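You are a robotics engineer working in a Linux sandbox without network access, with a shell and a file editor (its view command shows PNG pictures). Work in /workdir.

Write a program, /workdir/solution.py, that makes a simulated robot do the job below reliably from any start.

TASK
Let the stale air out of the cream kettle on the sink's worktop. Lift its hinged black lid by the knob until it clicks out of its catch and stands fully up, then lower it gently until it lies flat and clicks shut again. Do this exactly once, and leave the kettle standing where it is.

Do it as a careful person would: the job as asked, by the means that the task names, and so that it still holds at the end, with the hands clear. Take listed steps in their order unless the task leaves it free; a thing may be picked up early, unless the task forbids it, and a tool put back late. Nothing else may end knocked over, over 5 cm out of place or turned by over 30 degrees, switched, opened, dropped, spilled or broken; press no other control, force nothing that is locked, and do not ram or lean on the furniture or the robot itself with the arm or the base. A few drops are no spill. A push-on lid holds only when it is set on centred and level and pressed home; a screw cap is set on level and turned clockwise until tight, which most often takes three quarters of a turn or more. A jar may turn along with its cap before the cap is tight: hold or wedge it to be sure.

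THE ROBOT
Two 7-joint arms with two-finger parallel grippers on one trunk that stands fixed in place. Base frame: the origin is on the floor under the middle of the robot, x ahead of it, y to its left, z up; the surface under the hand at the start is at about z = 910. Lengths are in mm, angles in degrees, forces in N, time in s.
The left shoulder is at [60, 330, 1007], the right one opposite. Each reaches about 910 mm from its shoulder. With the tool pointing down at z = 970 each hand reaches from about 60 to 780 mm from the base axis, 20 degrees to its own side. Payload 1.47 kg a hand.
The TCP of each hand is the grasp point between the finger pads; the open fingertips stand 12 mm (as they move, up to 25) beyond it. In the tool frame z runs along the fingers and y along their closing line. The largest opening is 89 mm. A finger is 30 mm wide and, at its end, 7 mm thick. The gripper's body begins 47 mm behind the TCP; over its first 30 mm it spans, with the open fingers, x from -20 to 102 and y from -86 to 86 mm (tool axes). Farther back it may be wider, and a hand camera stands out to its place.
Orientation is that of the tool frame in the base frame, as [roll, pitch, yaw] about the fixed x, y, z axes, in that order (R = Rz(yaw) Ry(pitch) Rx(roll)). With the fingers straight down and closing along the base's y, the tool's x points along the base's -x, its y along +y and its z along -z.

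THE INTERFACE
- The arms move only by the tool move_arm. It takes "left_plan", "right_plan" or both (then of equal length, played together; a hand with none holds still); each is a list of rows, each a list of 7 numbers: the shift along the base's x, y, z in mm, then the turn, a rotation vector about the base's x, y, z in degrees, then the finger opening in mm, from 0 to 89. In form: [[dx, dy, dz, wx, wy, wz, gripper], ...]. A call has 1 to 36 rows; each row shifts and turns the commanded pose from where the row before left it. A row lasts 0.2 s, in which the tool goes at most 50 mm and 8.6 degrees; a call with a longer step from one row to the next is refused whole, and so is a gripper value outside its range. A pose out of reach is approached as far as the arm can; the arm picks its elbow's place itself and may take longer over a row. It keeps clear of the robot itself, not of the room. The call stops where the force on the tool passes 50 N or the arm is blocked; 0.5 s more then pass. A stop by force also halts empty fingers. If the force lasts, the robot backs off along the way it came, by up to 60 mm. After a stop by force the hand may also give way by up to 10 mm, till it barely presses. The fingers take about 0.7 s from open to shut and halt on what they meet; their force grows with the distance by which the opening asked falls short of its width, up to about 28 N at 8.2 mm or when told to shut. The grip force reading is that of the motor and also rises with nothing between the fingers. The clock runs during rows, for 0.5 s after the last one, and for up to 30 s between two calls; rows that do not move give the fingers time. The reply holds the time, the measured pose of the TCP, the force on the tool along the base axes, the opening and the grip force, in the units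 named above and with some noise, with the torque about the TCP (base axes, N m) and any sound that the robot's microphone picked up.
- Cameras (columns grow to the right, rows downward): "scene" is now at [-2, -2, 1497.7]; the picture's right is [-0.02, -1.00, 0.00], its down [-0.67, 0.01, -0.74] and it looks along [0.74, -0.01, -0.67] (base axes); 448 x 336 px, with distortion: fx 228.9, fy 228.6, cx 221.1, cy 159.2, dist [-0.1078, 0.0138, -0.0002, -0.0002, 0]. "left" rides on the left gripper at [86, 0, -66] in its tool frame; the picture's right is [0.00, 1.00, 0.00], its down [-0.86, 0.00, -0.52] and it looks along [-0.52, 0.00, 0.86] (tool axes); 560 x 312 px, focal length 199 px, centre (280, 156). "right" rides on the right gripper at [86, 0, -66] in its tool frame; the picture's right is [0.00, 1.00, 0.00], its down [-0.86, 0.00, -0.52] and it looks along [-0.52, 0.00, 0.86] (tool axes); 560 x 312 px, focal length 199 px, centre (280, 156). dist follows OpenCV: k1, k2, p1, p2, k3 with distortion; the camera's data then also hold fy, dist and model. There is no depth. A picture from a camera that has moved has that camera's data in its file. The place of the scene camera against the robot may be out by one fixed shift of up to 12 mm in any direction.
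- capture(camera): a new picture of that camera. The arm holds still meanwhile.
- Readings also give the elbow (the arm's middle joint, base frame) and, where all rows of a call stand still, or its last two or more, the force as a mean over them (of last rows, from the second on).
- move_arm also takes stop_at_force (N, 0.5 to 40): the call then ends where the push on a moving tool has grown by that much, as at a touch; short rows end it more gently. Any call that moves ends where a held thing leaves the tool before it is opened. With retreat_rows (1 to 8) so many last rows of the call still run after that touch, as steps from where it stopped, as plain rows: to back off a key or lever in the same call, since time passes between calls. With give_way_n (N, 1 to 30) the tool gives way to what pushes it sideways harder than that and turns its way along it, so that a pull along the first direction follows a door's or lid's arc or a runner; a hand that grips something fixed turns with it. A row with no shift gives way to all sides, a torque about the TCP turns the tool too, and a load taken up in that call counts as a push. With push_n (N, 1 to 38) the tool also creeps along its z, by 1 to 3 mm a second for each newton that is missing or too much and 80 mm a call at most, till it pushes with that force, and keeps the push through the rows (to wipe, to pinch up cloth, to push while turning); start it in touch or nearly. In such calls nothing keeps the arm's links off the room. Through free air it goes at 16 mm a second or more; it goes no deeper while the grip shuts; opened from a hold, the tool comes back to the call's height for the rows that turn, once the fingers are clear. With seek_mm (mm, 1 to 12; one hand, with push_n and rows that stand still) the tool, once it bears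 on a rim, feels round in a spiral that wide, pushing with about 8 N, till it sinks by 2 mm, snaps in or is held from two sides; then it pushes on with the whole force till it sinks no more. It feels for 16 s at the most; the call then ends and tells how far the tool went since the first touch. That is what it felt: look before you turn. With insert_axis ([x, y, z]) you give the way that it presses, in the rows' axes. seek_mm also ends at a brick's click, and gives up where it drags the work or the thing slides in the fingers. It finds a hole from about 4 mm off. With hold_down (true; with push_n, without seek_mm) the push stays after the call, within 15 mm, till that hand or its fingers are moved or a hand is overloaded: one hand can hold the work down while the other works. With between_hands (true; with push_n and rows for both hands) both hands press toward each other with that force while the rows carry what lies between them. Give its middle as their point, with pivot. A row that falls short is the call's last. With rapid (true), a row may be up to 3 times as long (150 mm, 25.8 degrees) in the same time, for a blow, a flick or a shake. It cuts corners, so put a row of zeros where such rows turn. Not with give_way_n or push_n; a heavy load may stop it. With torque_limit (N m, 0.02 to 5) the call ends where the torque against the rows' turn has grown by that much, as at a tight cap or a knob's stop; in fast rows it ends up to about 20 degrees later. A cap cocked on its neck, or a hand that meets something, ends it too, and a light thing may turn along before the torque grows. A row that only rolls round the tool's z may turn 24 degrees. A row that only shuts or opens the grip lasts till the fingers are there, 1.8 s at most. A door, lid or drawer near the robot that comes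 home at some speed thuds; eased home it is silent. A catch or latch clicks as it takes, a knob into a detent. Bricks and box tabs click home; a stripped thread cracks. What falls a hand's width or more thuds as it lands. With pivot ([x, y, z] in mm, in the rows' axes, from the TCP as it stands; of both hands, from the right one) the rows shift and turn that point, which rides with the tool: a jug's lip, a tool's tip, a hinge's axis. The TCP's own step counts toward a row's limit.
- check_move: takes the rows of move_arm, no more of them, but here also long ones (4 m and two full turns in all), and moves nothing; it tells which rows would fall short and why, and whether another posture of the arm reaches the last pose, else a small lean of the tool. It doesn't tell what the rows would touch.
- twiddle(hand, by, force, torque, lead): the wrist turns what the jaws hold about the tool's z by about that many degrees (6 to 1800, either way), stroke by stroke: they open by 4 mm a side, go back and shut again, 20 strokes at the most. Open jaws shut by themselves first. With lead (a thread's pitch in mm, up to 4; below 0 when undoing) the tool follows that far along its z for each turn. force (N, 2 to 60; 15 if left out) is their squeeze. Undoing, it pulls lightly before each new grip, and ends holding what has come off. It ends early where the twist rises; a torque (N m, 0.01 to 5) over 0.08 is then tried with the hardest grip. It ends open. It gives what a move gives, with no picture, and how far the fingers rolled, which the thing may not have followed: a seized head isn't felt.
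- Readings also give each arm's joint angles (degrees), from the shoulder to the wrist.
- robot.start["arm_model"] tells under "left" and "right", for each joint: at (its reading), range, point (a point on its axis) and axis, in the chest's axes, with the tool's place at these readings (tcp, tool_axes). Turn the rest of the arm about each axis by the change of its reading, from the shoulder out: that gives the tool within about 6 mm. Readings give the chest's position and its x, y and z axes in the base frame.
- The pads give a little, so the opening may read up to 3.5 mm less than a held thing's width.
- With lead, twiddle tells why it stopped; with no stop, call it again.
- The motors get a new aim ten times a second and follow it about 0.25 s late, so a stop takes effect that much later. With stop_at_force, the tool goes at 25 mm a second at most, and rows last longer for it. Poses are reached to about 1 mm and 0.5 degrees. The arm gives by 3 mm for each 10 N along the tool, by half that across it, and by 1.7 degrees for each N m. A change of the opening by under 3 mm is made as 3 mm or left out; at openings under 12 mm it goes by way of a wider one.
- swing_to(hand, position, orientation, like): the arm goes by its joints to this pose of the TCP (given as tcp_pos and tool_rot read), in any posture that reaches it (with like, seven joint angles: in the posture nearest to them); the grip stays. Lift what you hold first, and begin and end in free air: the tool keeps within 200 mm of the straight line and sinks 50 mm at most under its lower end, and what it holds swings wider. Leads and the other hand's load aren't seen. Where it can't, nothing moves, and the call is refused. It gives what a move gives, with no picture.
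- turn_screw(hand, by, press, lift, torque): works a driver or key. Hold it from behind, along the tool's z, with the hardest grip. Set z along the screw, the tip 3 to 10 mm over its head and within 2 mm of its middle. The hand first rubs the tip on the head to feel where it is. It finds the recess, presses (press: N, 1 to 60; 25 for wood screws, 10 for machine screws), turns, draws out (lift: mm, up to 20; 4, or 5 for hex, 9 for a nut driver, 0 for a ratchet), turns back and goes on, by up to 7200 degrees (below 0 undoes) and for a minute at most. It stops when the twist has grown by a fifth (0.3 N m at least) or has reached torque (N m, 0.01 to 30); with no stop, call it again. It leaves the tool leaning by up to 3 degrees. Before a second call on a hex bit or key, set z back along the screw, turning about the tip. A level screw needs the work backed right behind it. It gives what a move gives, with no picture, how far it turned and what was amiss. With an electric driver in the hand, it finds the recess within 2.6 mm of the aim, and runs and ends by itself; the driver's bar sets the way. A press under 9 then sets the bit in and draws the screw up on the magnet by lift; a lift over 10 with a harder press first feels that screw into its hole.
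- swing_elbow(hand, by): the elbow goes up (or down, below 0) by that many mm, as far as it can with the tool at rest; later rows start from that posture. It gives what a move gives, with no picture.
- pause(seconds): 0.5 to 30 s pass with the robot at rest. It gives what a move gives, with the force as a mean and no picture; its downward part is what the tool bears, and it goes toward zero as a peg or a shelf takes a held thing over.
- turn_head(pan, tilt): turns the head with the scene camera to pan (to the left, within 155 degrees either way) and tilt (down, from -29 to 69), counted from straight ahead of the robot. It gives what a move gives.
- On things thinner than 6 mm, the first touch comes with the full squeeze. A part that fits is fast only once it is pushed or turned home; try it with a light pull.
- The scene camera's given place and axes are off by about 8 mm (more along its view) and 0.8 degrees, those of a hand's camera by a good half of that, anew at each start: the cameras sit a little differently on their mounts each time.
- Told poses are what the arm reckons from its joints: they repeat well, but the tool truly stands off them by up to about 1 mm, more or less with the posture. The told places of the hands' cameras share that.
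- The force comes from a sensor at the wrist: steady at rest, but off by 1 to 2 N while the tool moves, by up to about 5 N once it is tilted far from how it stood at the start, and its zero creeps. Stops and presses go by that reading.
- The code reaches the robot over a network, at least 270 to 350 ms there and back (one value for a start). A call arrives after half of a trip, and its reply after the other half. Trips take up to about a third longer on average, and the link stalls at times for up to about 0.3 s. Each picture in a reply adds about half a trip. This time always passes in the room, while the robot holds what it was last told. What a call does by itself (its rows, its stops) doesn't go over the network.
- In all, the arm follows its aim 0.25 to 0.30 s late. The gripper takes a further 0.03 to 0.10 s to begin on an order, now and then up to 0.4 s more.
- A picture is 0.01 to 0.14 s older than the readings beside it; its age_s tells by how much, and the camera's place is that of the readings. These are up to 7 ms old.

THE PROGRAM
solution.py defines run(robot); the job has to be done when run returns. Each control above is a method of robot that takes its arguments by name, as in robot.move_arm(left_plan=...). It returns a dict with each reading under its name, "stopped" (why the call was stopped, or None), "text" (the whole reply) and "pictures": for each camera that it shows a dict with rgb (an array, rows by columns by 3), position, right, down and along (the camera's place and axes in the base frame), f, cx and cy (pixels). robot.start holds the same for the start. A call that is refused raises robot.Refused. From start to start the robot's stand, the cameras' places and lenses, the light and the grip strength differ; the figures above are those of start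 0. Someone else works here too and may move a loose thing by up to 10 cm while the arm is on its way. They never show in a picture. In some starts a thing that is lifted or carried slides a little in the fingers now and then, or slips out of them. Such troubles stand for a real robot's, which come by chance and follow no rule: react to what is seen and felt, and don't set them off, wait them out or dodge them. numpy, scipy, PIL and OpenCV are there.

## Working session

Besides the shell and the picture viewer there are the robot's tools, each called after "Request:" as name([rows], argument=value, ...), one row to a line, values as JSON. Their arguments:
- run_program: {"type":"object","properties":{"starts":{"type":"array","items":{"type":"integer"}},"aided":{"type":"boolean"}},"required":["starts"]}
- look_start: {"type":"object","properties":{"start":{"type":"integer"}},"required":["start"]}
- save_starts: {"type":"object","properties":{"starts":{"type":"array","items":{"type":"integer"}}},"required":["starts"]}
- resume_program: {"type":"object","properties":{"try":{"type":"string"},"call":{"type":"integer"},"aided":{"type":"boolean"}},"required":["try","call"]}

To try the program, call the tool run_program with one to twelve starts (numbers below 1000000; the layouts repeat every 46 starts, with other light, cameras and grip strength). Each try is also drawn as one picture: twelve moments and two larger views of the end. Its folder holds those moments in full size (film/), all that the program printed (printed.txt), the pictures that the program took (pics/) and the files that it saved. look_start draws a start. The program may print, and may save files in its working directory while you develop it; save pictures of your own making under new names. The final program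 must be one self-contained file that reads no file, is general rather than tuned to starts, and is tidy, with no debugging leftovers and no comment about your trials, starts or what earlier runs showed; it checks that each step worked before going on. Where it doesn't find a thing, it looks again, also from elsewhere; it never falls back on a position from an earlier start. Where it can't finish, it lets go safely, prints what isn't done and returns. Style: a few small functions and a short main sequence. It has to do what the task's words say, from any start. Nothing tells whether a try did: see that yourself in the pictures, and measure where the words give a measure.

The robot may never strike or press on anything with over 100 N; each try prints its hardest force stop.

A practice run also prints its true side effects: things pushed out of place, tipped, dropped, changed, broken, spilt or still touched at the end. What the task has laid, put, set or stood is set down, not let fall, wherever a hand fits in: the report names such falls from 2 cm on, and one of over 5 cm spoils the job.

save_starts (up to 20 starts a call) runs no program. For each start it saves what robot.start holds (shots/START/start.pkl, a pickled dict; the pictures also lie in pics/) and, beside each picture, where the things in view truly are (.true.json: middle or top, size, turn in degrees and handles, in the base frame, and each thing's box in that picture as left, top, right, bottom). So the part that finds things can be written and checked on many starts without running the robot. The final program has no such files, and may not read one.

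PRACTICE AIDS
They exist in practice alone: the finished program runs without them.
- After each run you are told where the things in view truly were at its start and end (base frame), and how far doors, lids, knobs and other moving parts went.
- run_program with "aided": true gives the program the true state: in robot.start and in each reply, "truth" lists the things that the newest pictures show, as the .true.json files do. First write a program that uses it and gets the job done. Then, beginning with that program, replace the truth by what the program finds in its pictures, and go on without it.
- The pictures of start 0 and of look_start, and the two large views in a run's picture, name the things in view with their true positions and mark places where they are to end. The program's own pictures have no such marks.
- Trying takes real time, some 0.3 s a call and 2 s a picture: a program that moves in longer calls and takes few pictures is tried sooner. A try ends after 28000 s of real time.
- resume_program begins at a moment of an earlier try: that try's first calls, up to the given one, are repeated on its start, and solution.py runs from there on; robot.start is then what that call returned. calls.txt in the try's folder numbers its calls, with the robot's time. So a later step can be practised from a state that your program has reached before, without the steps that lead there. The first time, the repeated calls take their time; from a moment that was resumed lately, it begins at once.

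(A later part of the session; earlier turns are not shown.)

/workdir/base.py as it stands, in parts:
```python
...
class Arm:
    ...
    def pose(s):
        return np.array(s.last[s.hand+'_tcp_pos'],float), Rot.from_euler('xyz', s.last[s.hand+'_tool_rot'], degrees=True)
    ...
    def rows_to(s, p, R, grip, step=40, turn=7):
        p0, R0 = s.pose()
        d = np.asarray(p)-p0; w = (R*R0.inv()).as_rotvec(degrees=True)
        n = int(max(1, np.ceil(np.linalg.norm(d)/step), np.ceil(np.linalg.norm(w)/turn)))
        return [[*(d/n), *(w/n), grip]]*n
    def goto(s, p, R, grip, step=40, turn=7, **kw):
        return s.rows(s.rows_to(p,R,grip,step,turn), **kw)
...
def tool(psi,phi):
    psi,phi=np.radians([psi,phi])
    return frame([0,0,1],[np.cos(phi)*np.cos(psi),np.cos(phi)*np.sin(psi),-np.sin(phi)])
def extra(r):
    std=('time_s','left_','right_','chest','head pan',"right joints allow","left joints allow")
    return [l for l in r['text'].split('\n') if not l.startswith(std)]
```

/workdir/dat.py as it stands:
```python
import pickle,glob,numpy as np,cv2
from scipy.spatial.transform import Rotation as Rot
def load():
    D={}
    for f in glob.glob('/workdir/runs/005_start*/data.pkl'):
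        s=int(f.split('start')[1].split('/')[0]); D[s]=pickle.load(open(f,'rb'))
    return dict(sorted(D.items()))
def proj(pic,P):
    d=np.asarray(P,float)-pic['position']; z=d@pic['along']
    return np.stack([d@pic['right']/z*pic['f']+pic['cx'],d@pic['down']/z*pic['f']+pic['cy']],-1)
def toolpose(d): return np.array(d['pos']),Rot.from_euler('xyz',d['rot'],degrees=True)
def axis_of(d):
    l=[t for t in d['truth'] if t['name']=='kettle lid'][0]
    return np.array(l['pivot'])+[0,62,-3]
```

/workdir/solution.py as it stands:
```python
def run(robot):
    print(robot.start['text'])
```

View /workdir/pics/a.png

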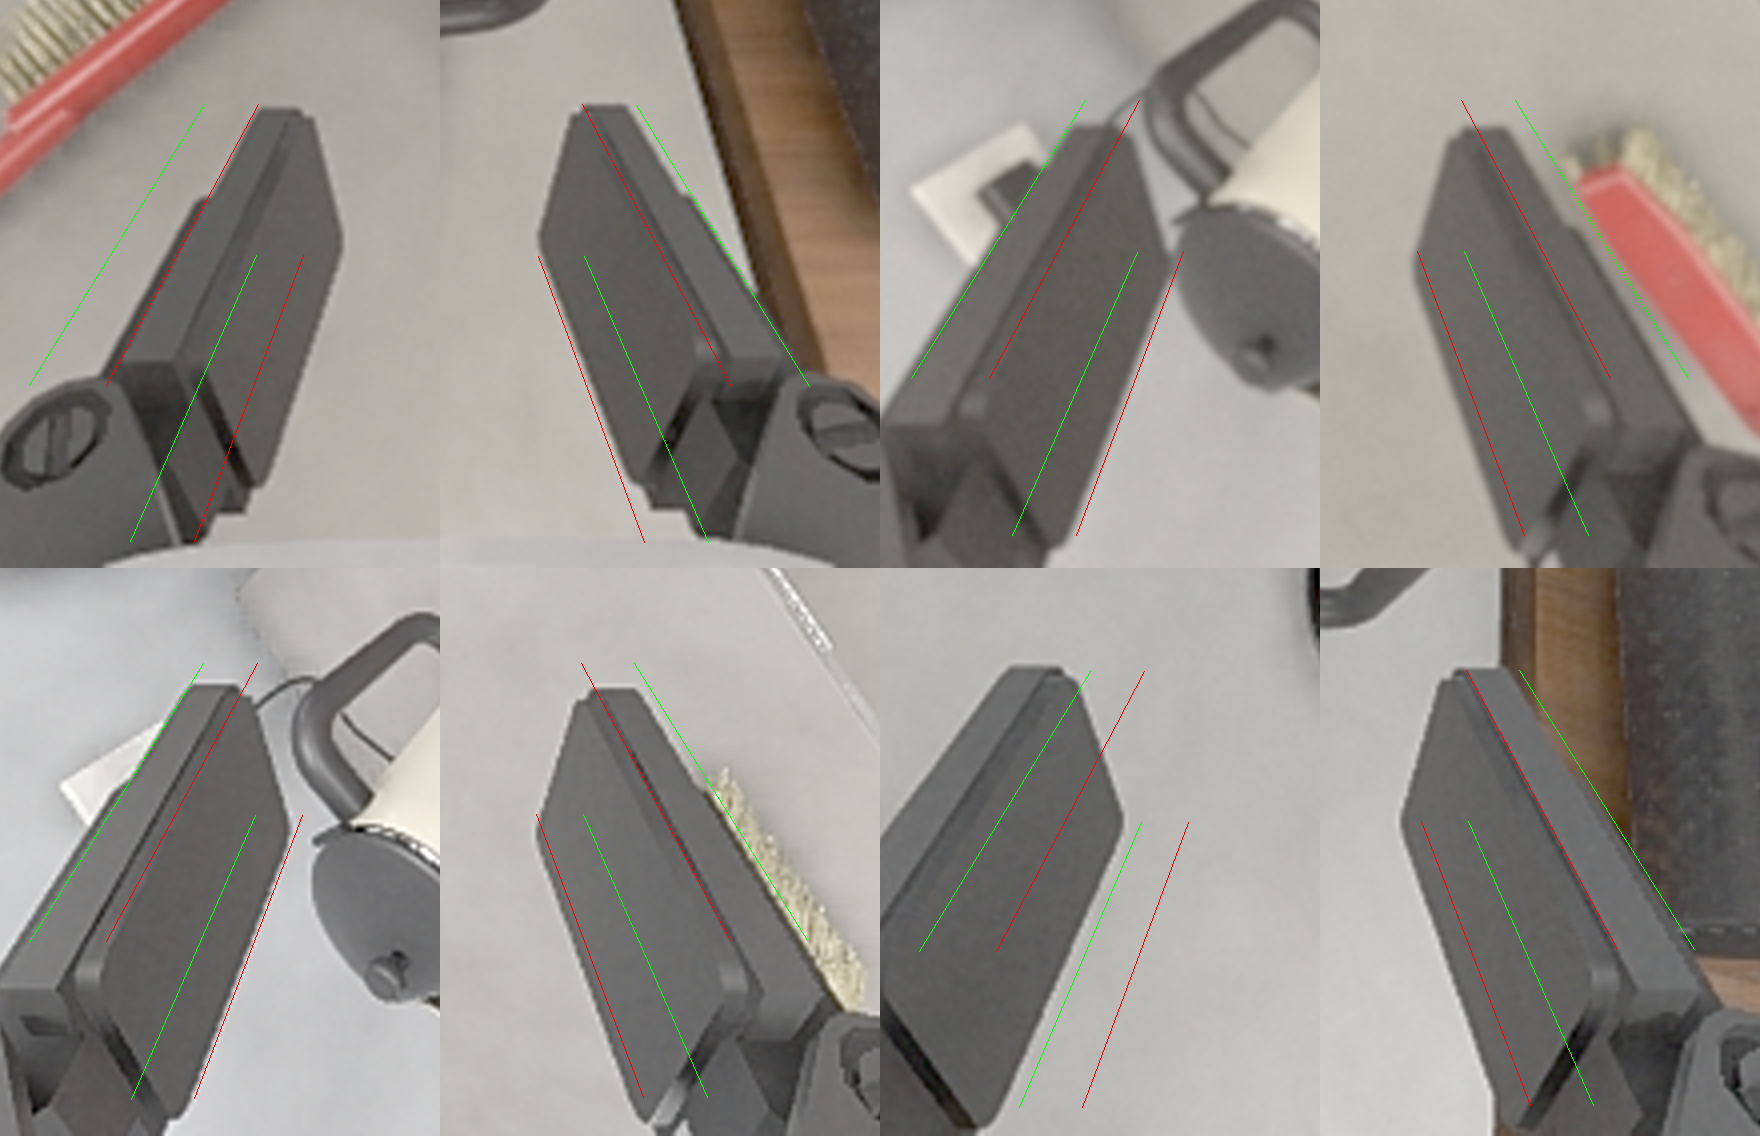

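```bash
cd /workdir; python3 - <<'E'
import sys; sys.path.insert(0,'/workdir')
from dat import *
D=load()
for s in D: print(s,[tuple(np.round(d['rot']).astype(int).tolist()) for d in D[s][1:4]], axis_of(D[s][0]))
T=[]
for s in [0,7,8,13]:
    d=D[s][3]; pic=d['pic']; k=4
    im=cv2.resize((255*(pic['rgb']/255)**0.7).astype('uint8'),None,fx=k,fy=k,interpolation=cv2.INTER_CUBIC)
    T.append(im[115*k:285*k,195*k:425*k])
cv2.imwrite('/workdir/pics/a.png',np.vstack([np.hstack(T[:2]),np.hstack(T[2:4])])[...,::-1])
E
```

```text
0 [(-180, -60, 0), (180, -60, 0), (180, -60, 0)] [ 598.  -52. 1122.]
1 [(-156, -10, -136), (-156, -10, -136), (-156, -10, -136)] [ 648.  -52. 1122.]
2 [(-156, -10, -134), (-156, -10, -134), (-156, -10, -134)] [ 698.   -2. 1122.]
3 [(165, -58, 27), (165, -58, 27), (165, -58, 27)] [ 648.   48. 1122.]
4 [(-153, -14, -128), (-153, -14, -128), (-153, -14, -128)] [ 648.   -2. 1122.]
5 [(-180, -60, 0), (-180, -60, 0), (-180, -60, 0)] [ 598.  -52. 1122.]
6 [(-152, -15, -124), (-151, -16, -124), (-151, -16, -123)] [ 648.  -52. 1122.]
7 [(179, -60, 2), (180, -60, 0), (-179, -60, 0)] [ 698.   -2. 1122.]
8 [(173, -60, 12), (174, -60, 11), (174, -60, 11)] [ 648.   48. 1122.]
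9 [(-180, -60, 0), (-180, -60, 0), (180, -60, 0)] [ 648.   -2. 1122.]
13 [(168, -59, 21), (168, -59, 20), (168, -59, 20)] [ 648.   48. 1122.]
15 [(180, -60, 0), (-180, -60, 0), (-180, -60, 0)] [ 598.  -52. 1122.]
```

View /workdir/pics/a.png

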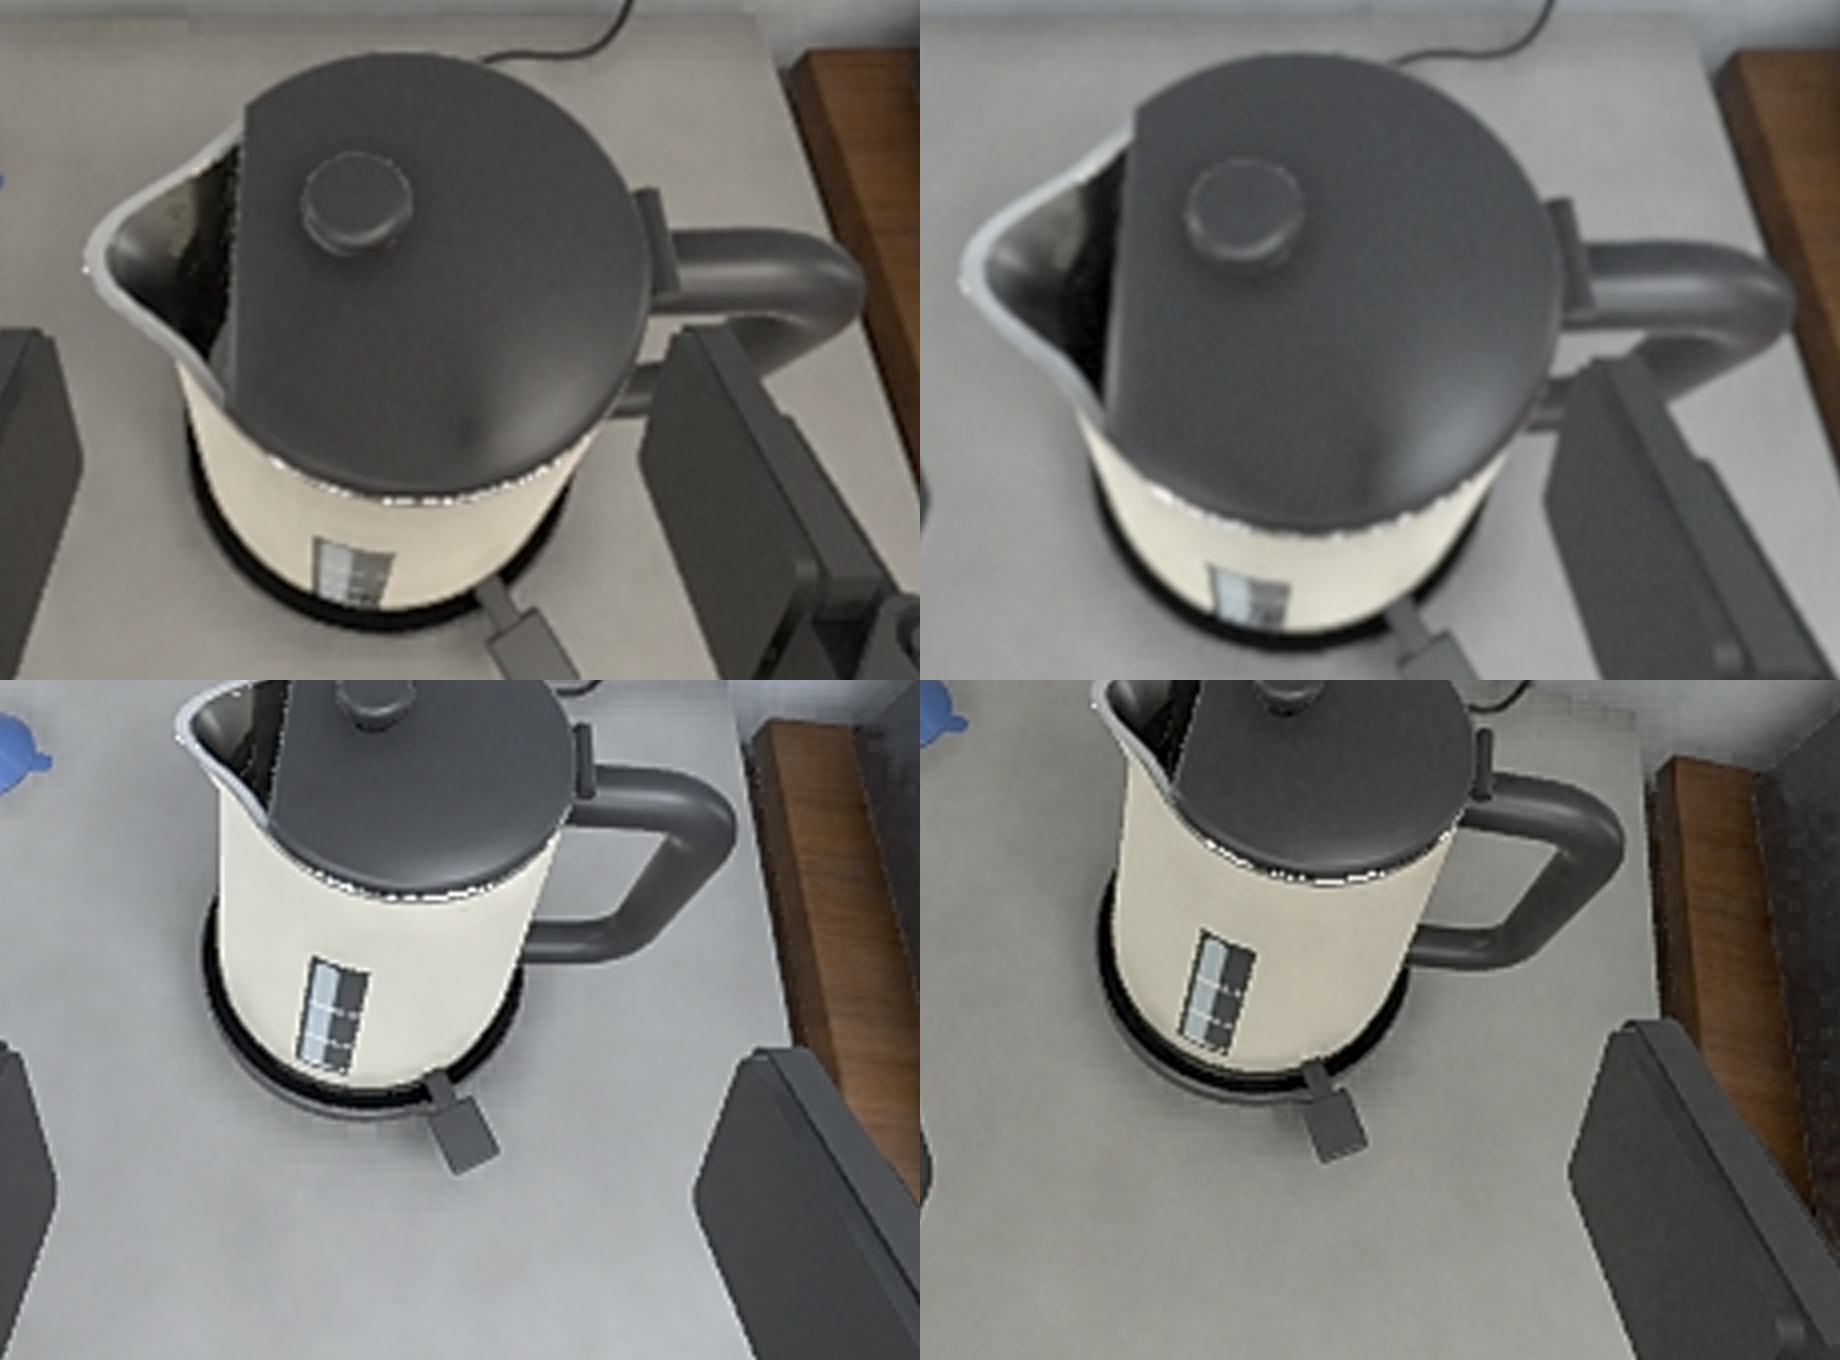

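```bash
cd /workdir; cat base.py > solution.py; cat >> solution.py <<'E'
def run(robot):
    lid=[t for t in robot.start['truth'] if t['name']=='kettle lid'][0]
    k=np.array(lid['handles'][0]); H=np.array(lid['pivot'])
    b=Arm(robot,'left'); p,R=b.pose(); b.goto([p[0]-30,330,p[2]],R,89); print(extra(b.last),b.last['left_tcp_pos'],b.last['left_elbow'])
    a=Arm(robot,'right'); a.last=b.last; data=[]; log=open('log.txt','w')
    def cap(tag):
        r=robot.capture(camera='right')
        data.append(dict(tag=tag,pic=r['pictures']['right'],pos=a.last['right_tcp_pos'],rot=a.last['right_tool_rot'],width=a.last['right_width'],truth=r['truth']))
    def now(): return [t['now'] for t in a.last['truth'] if t['name']=='kettle lid'][0]
    def show(t):
        r=a.last; p,_=a.pose()
        m=np.array(r['right_wrist_torque'])+np.cross((p-H)/1000,r['right_contact_force'])
        print(t,r['time_s'],'F',r['right_contact_force'],'M %.2f'%m[0],r['right_width'],'lid',now(),np.round(r['right_joint angles']).astype(int),np.round(r['right_elbow']).astype(int),extra(r),r['stopped'] or '',file=log)
    def go(p,R,g,tag,**kw):
        rows=a.rows_to(p,R,g,**kw); a.rows(rows+[[0]*6+[g]]*2); show(tag)
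    R=tool(0,30); X,Y,Z=R.as_matrix().T
    g=k-Z*12+X*5
    p0,_=a.pose()
    go((p0+g-Z*170)/2,Rot.from_euler('xyz',[180,-30,90],degrees=True),89,'mid')
    for back in (170,100,60):
        go(g-Z*back,R,89,'view'); cap((0,30,back,0))
    go(g-Z*60,R,45,'view'); cap('narrow')
    go(g,R,45,'at',step=15); cap('at')
    a.rows([[0]*7]); a.rows([[0]*7]*3); show('grip'); cap('grip')
    def arc(d):
        n=int(np.ceil(abs(d)/2)); p,_=a.pose()
        a.rows([[0,0,0,d/n,0,0,0]]*n+[[0]*7]*3,pivot=[float(v) for v in H-p]); show('arc')
    for d in [13]*6+[2,1,1,1,1]: arc(d)
    cap('top')
    for d in [-6]+[-12]*6+[-3,-2,-1,-1,-1]: arc(d)
    cap('down')
    a.rows([[0,0,0,0,0,0,45]]); show('open')
    go(g-Z*100,R,45,'out'); go(g-Z*100,R,89,'out'); cap('after')
    for psi,phi,back,roll in [(0,30,100,40),(0,30,100,-40),(-20,30,100,0),(0,10,110,0),(30,30,100,0),(20,50,100,0)]:
        R=tool(psi,phi); X,Y,Z=R.as_matrix().T
        R=Rot.from_rotvec(Z*np.radians(roll))*R
        go(k-Z*(12+back)+X*5,R,89,'extra')
        cap((psi,phi,back,roll))
    pickle.dump(data,open('data.pkl','wb')); log.close()
E
```

```text
(no output)
```

Request:
run_program(starts=[10,11,12,18,14], aided=true)

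```text
start 10: the program ran to its end; ended at 101 s after 56 calls; force stops 0; side effects: none; picture: runs/008_start10/film.png
truly, at the start (base frame, mm): kettle lid middle [599.0, -56.0, 1125.0], turned to -0.0 degrees (shut 0.0, open 82.0); kettle switch middle [501.0, -108.0, 948.0], turned to 0.0 degrees (shut 0.0, open 14.0)
truly, at the end (base frame, mm): kettle lid middle [599.0, -55.0, 1125.0], turned to -0.0 degrees (shut 0.0, open 82.0); kettle middle [598.0, -83.0, 1024.0], turned -90.0 degrees; kettle switch middle [502.0, -108.0, 948.0], turned to 0.0 degrees (shut 0.0, open 14.0); kettle base middle [598.0, -52.0, 921.0], turned -90.0 degrees; kettle base plug middle [838.0, -190.0, 1070.0], turned -90.0 degrees; kettle base cord middle [788.0, -138.0, 938.0]; hand brush middle [570.0, 282.0, 928.0], turned -43.0 degrees; funnel middle [730.0, 195.0, 947.0], turned -90.0 degrees
truly, parts that move: kettle lid turns from 0 (shut) to 82 (open) degrees: -0 at the start, -0 to 82 on the way, -0 at the end; kettle switch turns from 0 (shut) to 14 (open) degrees: 0 at the start, 0 to 0 on the way, 0 at the end; top sink unit drawer slides from 0 (shut) to 475 (open) mm: 0 at the start, 0 to 0 on the way, 0 at the end
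[] [277.3, 330.2, 1307.3] [-22.0, 386.9, 1287.1]

start 11: the program ran to its end; ended at 102 s after 56 calls; force stops 0; side effects: none; picture: runs/008_start11/film.png
truly, at the start (base frame, mm): kettle lid middle [649.0, -56.0, 1125.0], turned to -0.0 degrees (shut 0.0, open 82.0); hand brush middle [378.0, 250.0, 949.0], turned -90.0 degrees; kettle switch middle [551.0, -108.0, 948.0], turned to 0.0 degrees (shut 0.0, open 14.0)
truly, at the end (base frame, mm): kettle lid middle [648.0, -56.0, 1125.0], turned to -0.0 degrees (shut 0.0, open 82.0); kettle middle [648.0, -84.0, 1024.0], turned -90.0 degrees; kettle switch middle [551.0, -108.0, 948.0], turned to 0.0 degrees (shut 0.0, open 14.0); kettle base middle [648.0, -52.0, 921.0], turned -90.0 degrees; kettle base plug middle [888.0, -190.0, 1070.0], turned -90.0 degrees; hand brush middle [378.0, 250.0, 949.0], turned -90.0 degrees; kettle base cord middle [838.0, -138.0, 938.0]; funnel middle [758.0, 200.0, 947.0], turned -90.0 degrees
truly, parts that move: kettle lid turns from 0 (shut) to 82 (open) degrees: -0 at the start, -0 to 82 on the way, -0 at the end; kettle switch turns from 0 (shut) to 14 (open) degrees: 0 at the start, 0 to 0 on the way, 0 at the end; top sink unit drawer slides from 0 (shut) to 475 (open) mm: 0 at the start, 0 to 0 on the way, 0 at the end
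[] [274.7, 330.0, 1307.6] [-23.0, 388.0, 1287.0]

start 12: the program ran to its end; ended at 100 s after 56 calls; force stops 0; side effects: none; picture: runs/008_start12/film.png
truly, at the start (base frame, mm): kettle lid middle [699.0, -6.0, 1125.0], turned to -0.0 degrees (shut 0.0, open 82.0); hand brush middle [428.0, 299.0, 949.0], turned -90.0 degrees
truly, at the end (base frame, mm): kettle lid middle [698.0, -6.0, 1125.0], turned to -0.0 degrees (shut 0.0, open 82.0); kettle middle [698.0, -34.0, 1024.0], turned -90.0 degrees; kettle switch middle [601.0, -58.0, 948.0], turned to 0.0 degrees (shut 0.0, open 14.0); kettle base middle [698.0, -2.0, 921.0], turned -90.0 degrees; kettle base plug middle [938.0, -140.0, 1070.0], turned -90.0 degrees; hand brush middle [428.0, 299.0, 949.0], turned -90.0 degrees; kettle base cord middle [888.0, -88.0, 938.0]; funnel middle [808.0, 250.0, 947.0], turned -90.0 degrees
truly, parts that move: kettle lid turns from 0 (shut) to 82 (open) degrees: -0 at the start, -0 to 82 on the way, -0 at the end; kettle switch turns from 0 (shut) to 14 (open) degrees: 0 at the start, 0 to 0 on the way, 0 at the end; top sink unit drawer slides from 0 (shut) to 475 (open) mm: 0 at the start, 0 to 0 on the way, 0 at the end
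[] [265.4, 329.3, 1308.1] [-18.1, 415.0, 1281.0]

start 18: the program ran to its end; ended at 102 s after 56 calls; force stops 0; side effects: none; picture: runs/008_start18/film.png
truly, at the start (base frame, mm): kettle lid middle [649.0, 44.0, 1125.0], turned to -0.0 degrees (shut 0.0, open 82.0); hand brush middle [378.0, 350.0, 949.0], turned -90.0 degrees; kettle switch middle [551.0, -8.0, 948.0], turned to 0.0 degrees (shut 0.0, open 14.0)
truly, at the end (base frame, mm): kettle lid middle [649.0, 44.0, 1125.0], turned to -0.0 degrees (shut 0.0, open 82.0); kettle middle [648.0, 16.0, 1024.0], turned -90.0 degrees; kettle switch middle [552.0, -9.0, 948.0], turned to 0.0 degrees (shut 0.0, open 14.0); kettle base middle [648.0, 48.0, 921.0], turned -90.0 degrees; hand brush middle [378.0, 350.0, 949.0], turned -90.0 degrees; kettle base plug middle [888.0, -90.0, 1070.0], turned -90.0 degrees; kettle base cord middle [838.0, -38.0, 938.0]; funnel middle [758.0, 300.0, 947.0], turned -90.0 degrees
truly, parts that move: kettle lid turns from 0 (shut) to 82 (open) degrees: -0 at the start, -0 to 82 on the way, -0 at the end; kettle switch turns from 0 (shut) to 14 (open) degrees: 0 at the start, 0 to 0 on the way, 0 at the end; top sink unit drawer slides from 0 (shut) to 475 (open) mm: 0 at the start, 0 to 0 on the way, 0 at the end
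[] [265.4, 330.1, 1307.3] [-18.0, 416.1, 1281.0]

start 14: the program ran to its end; ended at 100 s after 56 calls; force stops 0; side effects: none; picture: runs/008_start14/film.png
truly, at the start (base frame, mm): kettle lid middle [649.0, -6.0, 1125.0], turned to -0.0 degrees (shut 0.0, open 82.0); hand brush middle [378.0, 300.0, 949.0], turned -90.0 degrees; kettle switch middle [551.0, -58.0, 948.0], turned to 0.0 degrees (shut 0.0, open 14.0)
truly, at the end (base frame, mm): kettle lid middle [649.0, -6.0, 1125.0], turned to -0.0 degrees (shut 0.0, open 82.0); kettle middle [648.0, -34.0, 1024.0], turned -90.0 degrees; kettle switch middle [551.0, -58.0, 948.0], turned to 0.0 degrees (shut 0.0, open 14.0); kettle base middle [648.0, -2.0, 921.0], turned -90.0 degrees; kettle base plug middle [888.0, -140.0, 1070.0], turned -90.0 degrees; hand brush middle [378.0, 300.0, 949.0], turned -90.0 degrees; kettle base cord middle [838.0, -88.0, 938.0]; funnel middle [758.0, 250.0, 947.0], turned -90.0 degrees
truly, parts that move: kettle lid turns from 0 (shut) to 82 (open) degrees: -0 at the start, -0 to 82 on the way, -0 at the end; kettle switch turns from 0 (shut) to 14 (open) degrees: 0 at the start, 0 to 0 on the way, 0 at the end; top sink unit drawer slides from 0 (shut) to 475 (open) mm: 0 at the start, 0 to 0 on the way, 0 at the end
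[] [272.3, 330.7, 1308.1] [-18.2, 404.9, 1283.9]
```

```bash
cd /workdir; for s in 12 18; do echo == $s; cat runs/008_start$s/log.txt | cut -c1-150; done; for s in 10 11 14; do echo == $s; sed -n '7p;13,18p;26,31p' runs/008_start$s/log.txt | cut -c1-150; done
```

```text
== 12
mid 6.8 F [-1.1, 0.0, 1.1] M -0.10 88.8 lid -0.0 [ 25 -10  -3  84  27  93 -63] [  61 -333 1305] [] 
view 10.8 F [1.2, 1.8, 1.9] M -0.24 88.8 lid -0.0 [-26 -16  62 104 -35  40  60] [  31 -264 1296] [] 
view 12.9 F [0.6, 1.4, 1.9] M -0.13 88.8 lid -0.0 [-30   8  76  97 -66  48  75] [ 133 -313 1295] [] 
view 15.0 F [0.9, 1.9, 1.9] M -0.17 88.8 lid -0.0 [-20  18  69  93 -76  51  78] [ 177 -321 1280] [] 
view 16.9 F [0.9, 2.0, 1.9] M -0.17 45.1 lid -0.0 [-20  18  69  93 -76  52  77] [ 178 -320 1280] [] 
at 19.6 F [0.7, 1.7, 1.8] M -0.09 45.1 lid -0.0 [-12  28  62  86 -84  52  78] [ 225 -316 1254] [] 
grip 22.9 F [1.4, 1.3, 4.3] M 0.10 23.6 lid -0.0 [-12  28  62  86 -84  52  78] [ 225 -316 1255] [] 
arc 26.2 F [1.2, 2.3, 4.3] M -0.21 23.6 lid 12.5 [-20  26  66  89 -81  43  86] [ 215 -337 1261] [] 
arc 29.0 F [0.8, 1.8, 4.2] M -0.30 23.6 lid 25.4 [-29  24  69  93 -78  31  95] [ 203 -352 1267] [] 
arc 31.9 F [1.0, 2.2, 4.9] M -0.35 23.6 lid 38.6 [-36  23  71  96 -80  20 107] [ 194 -368 1270] [] 
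arc 34.7 F [0.4, 2.7, 4.6] M -0.47 23.6 lid 51.7 [-40  22  68  98 -87   8 124] [ 188 -374 1272] [] 
arc 37.5 F [-1.2, 2.1, 3.6] M -0.57 23.6 lid 64.6 [ -45   26   73   95 -115    3  158] [ 196 -396 1263] [] 
arc 40.4 F [-1.1, 1.7, 5.3] M -0.63 23.6 lid 77.4 [ -54   50   94  101 -134   18  165] [ 232 -479 1199] [] 
arc 42.0 F [-0.1, 2.9, 4.0] M -0.61 23.6 lid 79.4 [ -54   54   96  102 -136   19  165] [ 238 -489 1184] [] 
arc 43.7 F [-0.4, 2.0, 6.0] M -0.65 23.6 lid 80.4 [ -54   56   97  102 -136   21  164] [ 242 -494 1176] [] 
arc 45.3 F [-0.1, 2.6, 6.6] M -0.68 23.6 lid 81.7 [ -54   59   98  103 -137   22  163] [ 247 -501 1164] [] 
arc 46.9 F [-0.2, 2.5, 7.2] M -0.99 23.6 lid 82.0 [ -54   61   99  104 -138   23  162] [ 250 -504 1155] [] 
arc 48.6 F [1.3, 3.8, 7.2] M -1.07 23.6 lid 82.0 [ -54   64  100  104 -138   24  161] [ 254 -508 1146] [] 
arc 51.1 F [-0.1, 3.7, 6.1] M -0.59 23.6 lid 77.2 [ -53   62  100  104 -132   26  152] [ 255 -503 1151] [] 
arc 53.7 F [-2.3, 3.3, 6.1] M -0.57 23.6 lid 65.2 [ -51   53   97  101 -118   26  138] [ 246 -477 1187] [] 
arc 56.4 F [0.5, 4.5, 6.0] M -0.49 23.6 lid 53.2 [ -48   47   95   99 -107   30  123] [ 241 -452 1209] [] 
arc 59.0 F [0.0, 3.2, 5.5] M -0.39 23.6 lid 40.9 [ -43   43   93   97 -100   36  110] [ 241 -428 1222] [] 
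arc 61.7 F [1.0, 3.0, 4.0] M -0.27 23.6 lid 28.9 [-37  40  89  94 -96  43 100] [ 242 -402 1231] [] 
arc 64.3 F [1.2, 3.1, 4.0] M -0.20 23.6 lid 16.9 [-30  38  85  91 -94  50  90] [ 245 -377 1235] [] 
arc 67.0 F [0.3, 2.1, 2.0] M -0.16 23.6 lid 5.0 [-22  38  80  88 -94  58  82] [ 251 -353 1234] [] 
arc 68.8 F [1.4, 2.2, 2.0] M -0.19 23.6 lid 2.0 [-21  37  79  87 -94  60  80] [ 252 -347 1234] [] 
arc 70.4 F [0.5, 1.9, 2.1] M -0.12 23.6 lid 0.0 [-19  37  78  87 -95  61  79] [ 253 -343 1234] ['heard: click'] 
arc 72.1 F [1.2, 1.8, 4.5] M 0.37 23.6 lid -0.0 [-19  37  78  86 -94  61  78] [ 253 -341 1233] [] 
arc 73.7 F [1.0, 0.2, 6.9] M 0.54 23.6 lid -0.0 [-18  37  78  86 -95  62  78] [ 253 -339 1233] [] 
arc 75.3 F [1.3, 0.0, 8.1] M 0.59 23.6 lid -0.0 [-17  37  77  86 -94  62  77] [ 253 -337 1233] [] 
open 77.9 F [0.8, 2.0, 1.9] M -0.12 44.4 lid -0.0 [-17  37  77  86 -94  62  77] [ 253 -337 1234] [] 
out 79.7 F [0.9, 1.6, 1.8] M -0.15 44.4 lid -0.0 [-33  25  93  96 -84  64  79] [ 192 -353 1273] [] 
out 81.2 F [0.8, 2.0, 2.2] M -0.20 88.8 lid -0.0 [-34  25  94  96 -84  64  79] [ 190 -355 1274] [] 
extra 84.1 F [0.8, 1.4, 1.9] M -0.13 88.8 lid -0.0 [-34  24  92  96 -82  63 119] [ 186 -351 1276] [] 
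extra 88.2 F [0.8, 1.8, 2.0] M -0.18 88.8 lid -0.0 [-34  26  94  96 -85  65  39] [ 194 -356 1271] [] 
extra 91.5 F [1.3, 1.5, 1.6] M -0.02 88.8 lid -0.0 [  8  33  68  72 -90  92  87] [ 228 -258 1242] [] 
extra 94.2 F [0.4, 2.6, 2.8] M -0.04 88.8 lid -0.0 [ -53   11  104  115 -105   54  109] [ 128 -336 1297] [] 
extra 97.1 F [-0.2, 1.7, 2.8] M -0.43 88.8 lid -0.0 [-58  43 108 107 -80  38  46] [ 204 -463 1231] [] 
extra 99.6 F [0.3, 1.1, 1.6] M -0.25 88.8 lid -0.0 [-26  36  91  74 -60  71  36] [ 235 -358 1246] [] 
== 18
mid 6.2 F [0.2, -0.1, 0.1] M 0.01 88.9 lid -0.0 [ 31  -8  -1  83  26  89 -57] [  69 -325 1304] [] 
view 10.3 F [-0.1, 0.3, 0.3] M -0.04 88.9 lid -0.0 [-14 -10  63 100 -46  52  71] [  43 -278 1300] [] 
view 12.4 F [-0.1, 0.3, 0.4] M -0.03 88.9 lid -0.0 [-15   7  70  96 -66  56  80] [ 126 -297 1295] [] 
view 14.4 F [-0.1, 0.3, 0.4] M -0.02 88.9 lid -0.0 [-10  15  66  93 -74  57  82] [ 165 -299 1284] [] 
view 16.4 F [0.0, 0.3, 0.3] M -0.03 44.8 lid -0.0 [ -9  16  66  93 -75  58  81] [ 166 -299 1283] [] 
at 18.9 F [0.2, 0.4, 0.1] M -0.05 44.8 lid -0.0 [ -4  25  60  88 -82  57  82] [ 209 -295 1262] [] 
grip 22.4 F [0.6, 0.4, 2.4] M 0.03 23.4 lid -0.0 [ -4  25  60  88 -82  57  82] [ 209 -294 1262] [] 
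arc 25.8 F [0.2, 0.5, 0.6] M -0.09 23.4 lid 12.6 [-14  21  64  92 -79  46  91] [ 195 -314 1272] [] 
arc 28.8 F [0.6, 0.5, 0.5] M -0.09 23.4 lid 25.8 [-23  17  66  96 -76  33 101] [ 175 -327 1281] [] 
arc 31.6 F [-0.5, 0.2, 0.8] M -0.12 23.4 lid 38.6 [-32  14  69 100 -77  20 113] [ 160 -335 1287] [] 
arc 34.6 F [1.0, 0.2, 1.4] M -0.13 23.4 lid 51.6 [-35  10  64 102 -86   7 134] [ 149 -334 1291] [] 
arc 37.5 F [0.2, 0.2, 0.0] M -0.16 23.4 lid 64.6 [ -46   15   75  100 -120    4  175] [ 157 -357 1287] [] 
arc 40.3 F [-0.3, 0.4, -1.1] M -0.16 23.4 lid 77.5 [ -56   43   98  108 -136   23  175] [ 212 -461 1227] [] 
arc 42.0 F [-0.3, 1.2, -0.8] M -0.16 23.4 lid 79.8 [ -56   47  100  109 -138   25  176] [ 220 -474 1213] [] 
arc 43.7 F [-0.8, 0.2, -1.5] M -0.11 23.4 lid 80.7 [ -56   49  100  110 -139   26  175] [ 224 -479 1206] [] 
arc 45.4 F [-0.7, 0.2, -1.2] M -0.16 23.4 lid 81.5 [ -56   51  101  110 -140   27  175] [ 227 -483 1200] [] 
arc 47.0 F [0.6, 2.4, 0.6] M -0.44 23.4 lid 82.0 [ -55   53  102  111 -141   28  175] [ 231 -487 1193] [] 
arc 48.7 F [-0.5, 2.3, 0.7] M -0.47 23.4 lid 82.0 [ -55   55  102  111 -141   29  173] [ 236 -493 1184] [] 
arc 51.3 F [-1.2, 1.6, -1.3] M -0.13 23.4 lid 76.9 [ -53   56  103  110 -134   31  163] [ 241 -488 1183] [] 
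arc 54.0 F [0.0, 1.1, -0.5] M -0.11 23.4 lid 65.2 [ -50   51  102  108 -122   34  146] [ 239 -467 1201] [] 
arc 56.6 F [-0.6, 1.5, -0.4] M -0.13 23.4 lid 53.1 [ -47   45  100  105 -110   37  131] [ 234 -441 1221] [] 
arc 59.3 F [-0.7, -0.1, -1.7] M -0.05 23.4 lid 41.2 [ -42   40   97  101 -102   42  118] [ 233 -414 1234] [] 
arc 62.0 F [-1.9, 0.9, -0.7] M -0.06 23.4 lid 29.4 [-34  37  93  98 -97  49 106] [ 235 -386 1241] [] 
arc 64.8 F [-0.6, 0.6, -0.2] M -0.06 23.4 lid 17.3 [-26  36  87  94 -94  56  96] [ 238 -358 1244] [] 
arc 67.6 F [-0.4, 0.7, -0.2] M -0.07 23.4 lid 5.1 [-17  36  82  90 -94  64  87] [ 244 -331 1241] [] 
arc 69.6 F [-0.5, 0.6, -0.6] M -0.11 23.4 lid 2.1 [-14  36  80  89 -94  66  85] [ 246 -325 1240] [] 
arc 71.4 F [-0.4, 0.7, -0.5] M -0.04 23.4 lid 0.2 [-13  36  79  88 -94  67  84] [ 246 -320 1239] ['heard: click'] 
arc 73.1 F [0.0, 0.4, 1.3] M 0.36 23.4 lid -0.0 [-13  36  79  88 -94  68  83] [ 246 -319 1239] [] 
arc 74.7 F [-0.7, -1.1, 3.7] M 0.50 23.4 lid -0.0 [-12  36  78  88 -95  68  82] [ 246 -317 1239] [] 
arc 76.4 F [-0.1, -0.7, 5.2] M 0.57 23.4 lid -0.0 [-11  36  78  87 -95  69  82] [ 246 -314 1239] [] 
open 78.8 F [-0.3, 0.3, 0.2] M -0.03 44.4 lid -0.0 [-11  36  78  87 -95  69  82] [ 246 -314 1239] [] 
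out 80.6 F [-0.2, 0.3, 0.1] M -0.05 44.4 lid -0.0 [-24  24  92  95 -84  72  83] [ 191 -330 1274] [] 
out 82.1 F [-0.4, 0.4, -0.2] M -0.09 88.9 lid -0.0 [-24  24  93  95 -84  71  83] [ 190 -331 1275] [] 
extra 85.1 F [-0.4, 0.6, 0.2] M -0.09 88.9 lid -0.0 [-24  24  92  95 -83  71 123] [ 189 -329 1275] [] 
extra 89.2 F [-0.2, 0.7, 0.2] M -0.10 88.9 lid -0.0 [-24  25  93  95 -85  72  44] [ 193 -331 1273] [] 
extra 92.6 F [-0.3, 0.5, -0.1] M -0.09 88.9 lid -0.0 [ 19  35  66  68 -92  99  89] [ 220 -224 1235] [] 
extra 95.4 F [-0.2, 0.7, 0.3] M -0.05 88.9 lid -0.0 [ -39   10   99  113 -100   62  109] [ 124 -315 1297] [] 
extra 98.5 F [0.0, 0.2, 0.3] M -0.07 88.9 lid -0.0 [-53  44 113 110 -86  46  56] [ 212 -452 1232] [] 
extra 101.0 F [0.0, 0.0, 0.3] M 0.01 88.9 lid -0.0 [-23  35  95  77 -63  74  44] [ 231 -345 1250] [] 
== 10
grip 22.8 F [-0.4, 0.2, -0.2] M -0.13 23.6 lid -0.0 [-52 -34  75 119   5  17  33] [   8 -179 1258] [] 
arc 40.5 F [-1.3, 2.2, -5.6] M -0.27 23.6 lid 78.0 [ 96 -33 -59 137  27 -32  29] [ 120 -460 1268] [] 
arc 42.1 F [-1.0, 2.3, -4.7] M -0.21 23.6 lid 79.8 [ 98 -35 -61 138  26 -34  30] [ 126 -467 1263] [] 
arc 43.8 F [-1.9, 1.6, -4.7] M -0.20 23.6 lid 80.9 [ 99 -36 -62 138  25 -34  30] [ 129 -472 1259] [] 
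arc 45.5 F [-2.3, 1.5, -4.1] M -0.20 23.6 lid 81.9 [100 -37 -62 138  24 -35  31] [ 132 -476 1256] [] 
arc 47.2 F [-0.8, 3.5, -1.4] M -0.51 23.6 lid 82.0 [100 -37 -63 138  24 -36  31] [ 134 -477 1255] [] 
arc 48.8 F [-1.6, 4.9, -0.5] M -0.52 23.6 lid 82.0 [101 -39 -63 138  23 -36  32] [ 138 -482 1251] [] 
arc 69.3 F [-0.8, 1.1, -1.0] M -0.22 23.6 lid 3.2 [-52 -35  75 119  13  16  28] [   6 -176 1256] [] 
arc 71.0 F [-0.4, 1.3, -1.0] M -0.22 23.6 lid 1.6 [-53 -36  75 119  12  16  28] [   5 -172 1253] [] 
arc 72.7 F [-1.5, 0.5, -1.3] M -0.20 23.6 lid 0.5 [-54 -36  76 118  12  17  28] [   5 -170 1252] ['heard: click'] 
arc 74.3 F [-0.5, 0.7, -0.6] M -0.05 23.6 lid -0.0 [-54 -36  76 118  11  17  28] [   5 -167 1250] [] 
arc 76.0 F [-2.1, 0.0, 2.6] M 0.17 23.6 lid -0.0 [-54 -37  76 118  11  17  28] [   4 -165 1248] [] 
open 78.6 F [0.0, 1.9, -0.2] M -0.23 44.8 lid -0.0 [-54 -37  76 118  11  17  28] [   4 -165 1248] [] 
== 11
grip 22.5 F [1.2, -1.6, 2.2] M 0.26 23.7 lid -0.0 [-70 -28  89 110  -4  16  37] [  62 -184 1267] [] 
arc 40.4 F [1.5, -0.7, 0.4] M 0.01 23.7 lid 77.6 [ -4  -8  23 114 134  17 -54] [  71 -311 1304] [] 
arc 42.1 F [0.7, -0.2, 1.4] M -0.00 23.7 lid 79.7 [ -5  -8  22 114 136  18 -54] [  70 -311 1304] [] 
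arc 43.8 F [2.8, -1.8, 0.6] M 0.05 23.7 lid 80.3 [ -5  -8  22 115 137  19 -54] [  69 -311 1304] [] 
arc 45.5 F [1.2, -1.9, 2.3] M 0.03 23.7 lid 81.3 [ -5  -8  22 115 138  20 -54] [  69 -311 1304] [] 
arc 47.2 F [1.0, -1.3, 3.0] M -0.17 23.7 lid 82.0 [ -5  -8  22 116 138  20 -54] [  68 -311 1304] [] 
arc 48.8 F [1.9, -0.2, 3.6] M -0.42 23.7 lid 82.0 [ -5  -8  21 116 138  22 -53] [  68 -312 1304] [] 
arc 69.5 F [0.0, 0.2, -0.1] M -0.00 23.7 lid 2.1 [-69 -22  89 110 -15  15  46] [  69 -208 1279] [] 
arc 71.2 F [1.0, -0.8, -0.8] M 0.01 23.7 lid 0.4 [-69 -23  90 110 -15  16  46] [  68 -204 1277] ['heard: click'] 
arc 72.9 F [0.8, -0.9, 2.2] M 0.50 23.7 lid -0.0 [-69 -24  90 110 -15  16  46] [  68 -202 1276] [] 
arc 74.6 F [0.1, -2.0, 3.9] M 0.65 23.7 lid -0.0 [-70 -24  90 110 -15  16  45] [  68 -201 1275] [] 
arc 76.4 F [-0.3, -2.4, 5.3] M 0.74 23.7 lid -0.0 [-70 -25  90 110 -16  16  45] [  67 -197 1273] [] 
open 78.6 F [0.5, -1.2, -0.8] M 0.04 45.4 lid -0.0 [-70 -25  90 110 -16  16  45] [  67 -197 1273] [] 
== 14
grip 22.1 F [0.2, 1.0, 3.0] M 0.06 23.5 lid -0.0 [-78 -25 102 102 -22  22  54] [  82 -188 1268] [] 
arc 39.9 F [0.2, 0.8, -5.5] M -0.03 23.5 lid 77.8 [-48   5  67 125 -20 -31  92] [ 126 -331 1297] [] 
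arc 41.5 F [-0.3, 0.4, -5.1] M -0.00 23.5 lid 79.9 [-48   6  67 125 -19 -33  92] [ 129 -334 1297] [] 
arc 43.1 F [-0.2, 0.3, -5.3] M -0.06 23.5 lid 80.7 [-48   6  66 125 -19 -33  92] [ 130 -335 1296] [] 
arc 44.8 F [0.0, 0.3, -5.9] M -0.05 23.5 lid 81.5 [-48   6  66 126 -19 -34  92] [ 131 -337 1296] [] 
arc 46.4 F [-0.6, 1.4, -5.8] M -0.24 23.5 lid 82.0 [-48   7  66 126 -18 -35  92] [ 133 -338 1296] [] 
arc 48.0 F [0.1, 2.0, -4.7] M -0.33 23.5 lid 82.0 [-48   7  66 126 -18 -35  92] [ 134 -340 1295] [] 
arc 68.5 F [-0.4, -0.1, -1.5] M -0.05 23.5 lid 2.6 [-78 -23 102 102 -21  20  55] [  83 -196 1272] [] 
arc 70.2 F [-0.4, 0.2, -1.4] M -0.06 23.5 lid 0.7 [-78 -24 102 102 -21  21  55] [  82 -191 1269] ['heard: click'] 
arc 71.8 F [-0.5, -1.1, -0.4] M 0.07 23.5 lid -0.0 [-78 -25 102 102 -21  21  54] [  82 -189 1268] [] 
arc 73.4 F [-0.4, -2.0, 3.0] M 0.47 23.5 lid -0.0 [-78 -25 102 102 -22  22  54] [  82 -188 1267] [] 
arc 75.1 F [-0.8, -2.1, 2.8] M 0.44 23.5 lid -0.0 [-78 -26 102 101 -22  22  54] [  82 -186 1267] [] 
open 76.8 F [-0.1, 1.0, 1.7] M 0.02 45.6 lid -0.0 [-78 -26 102 102 -22  22  54] [  81 -185 1266] [] 
```

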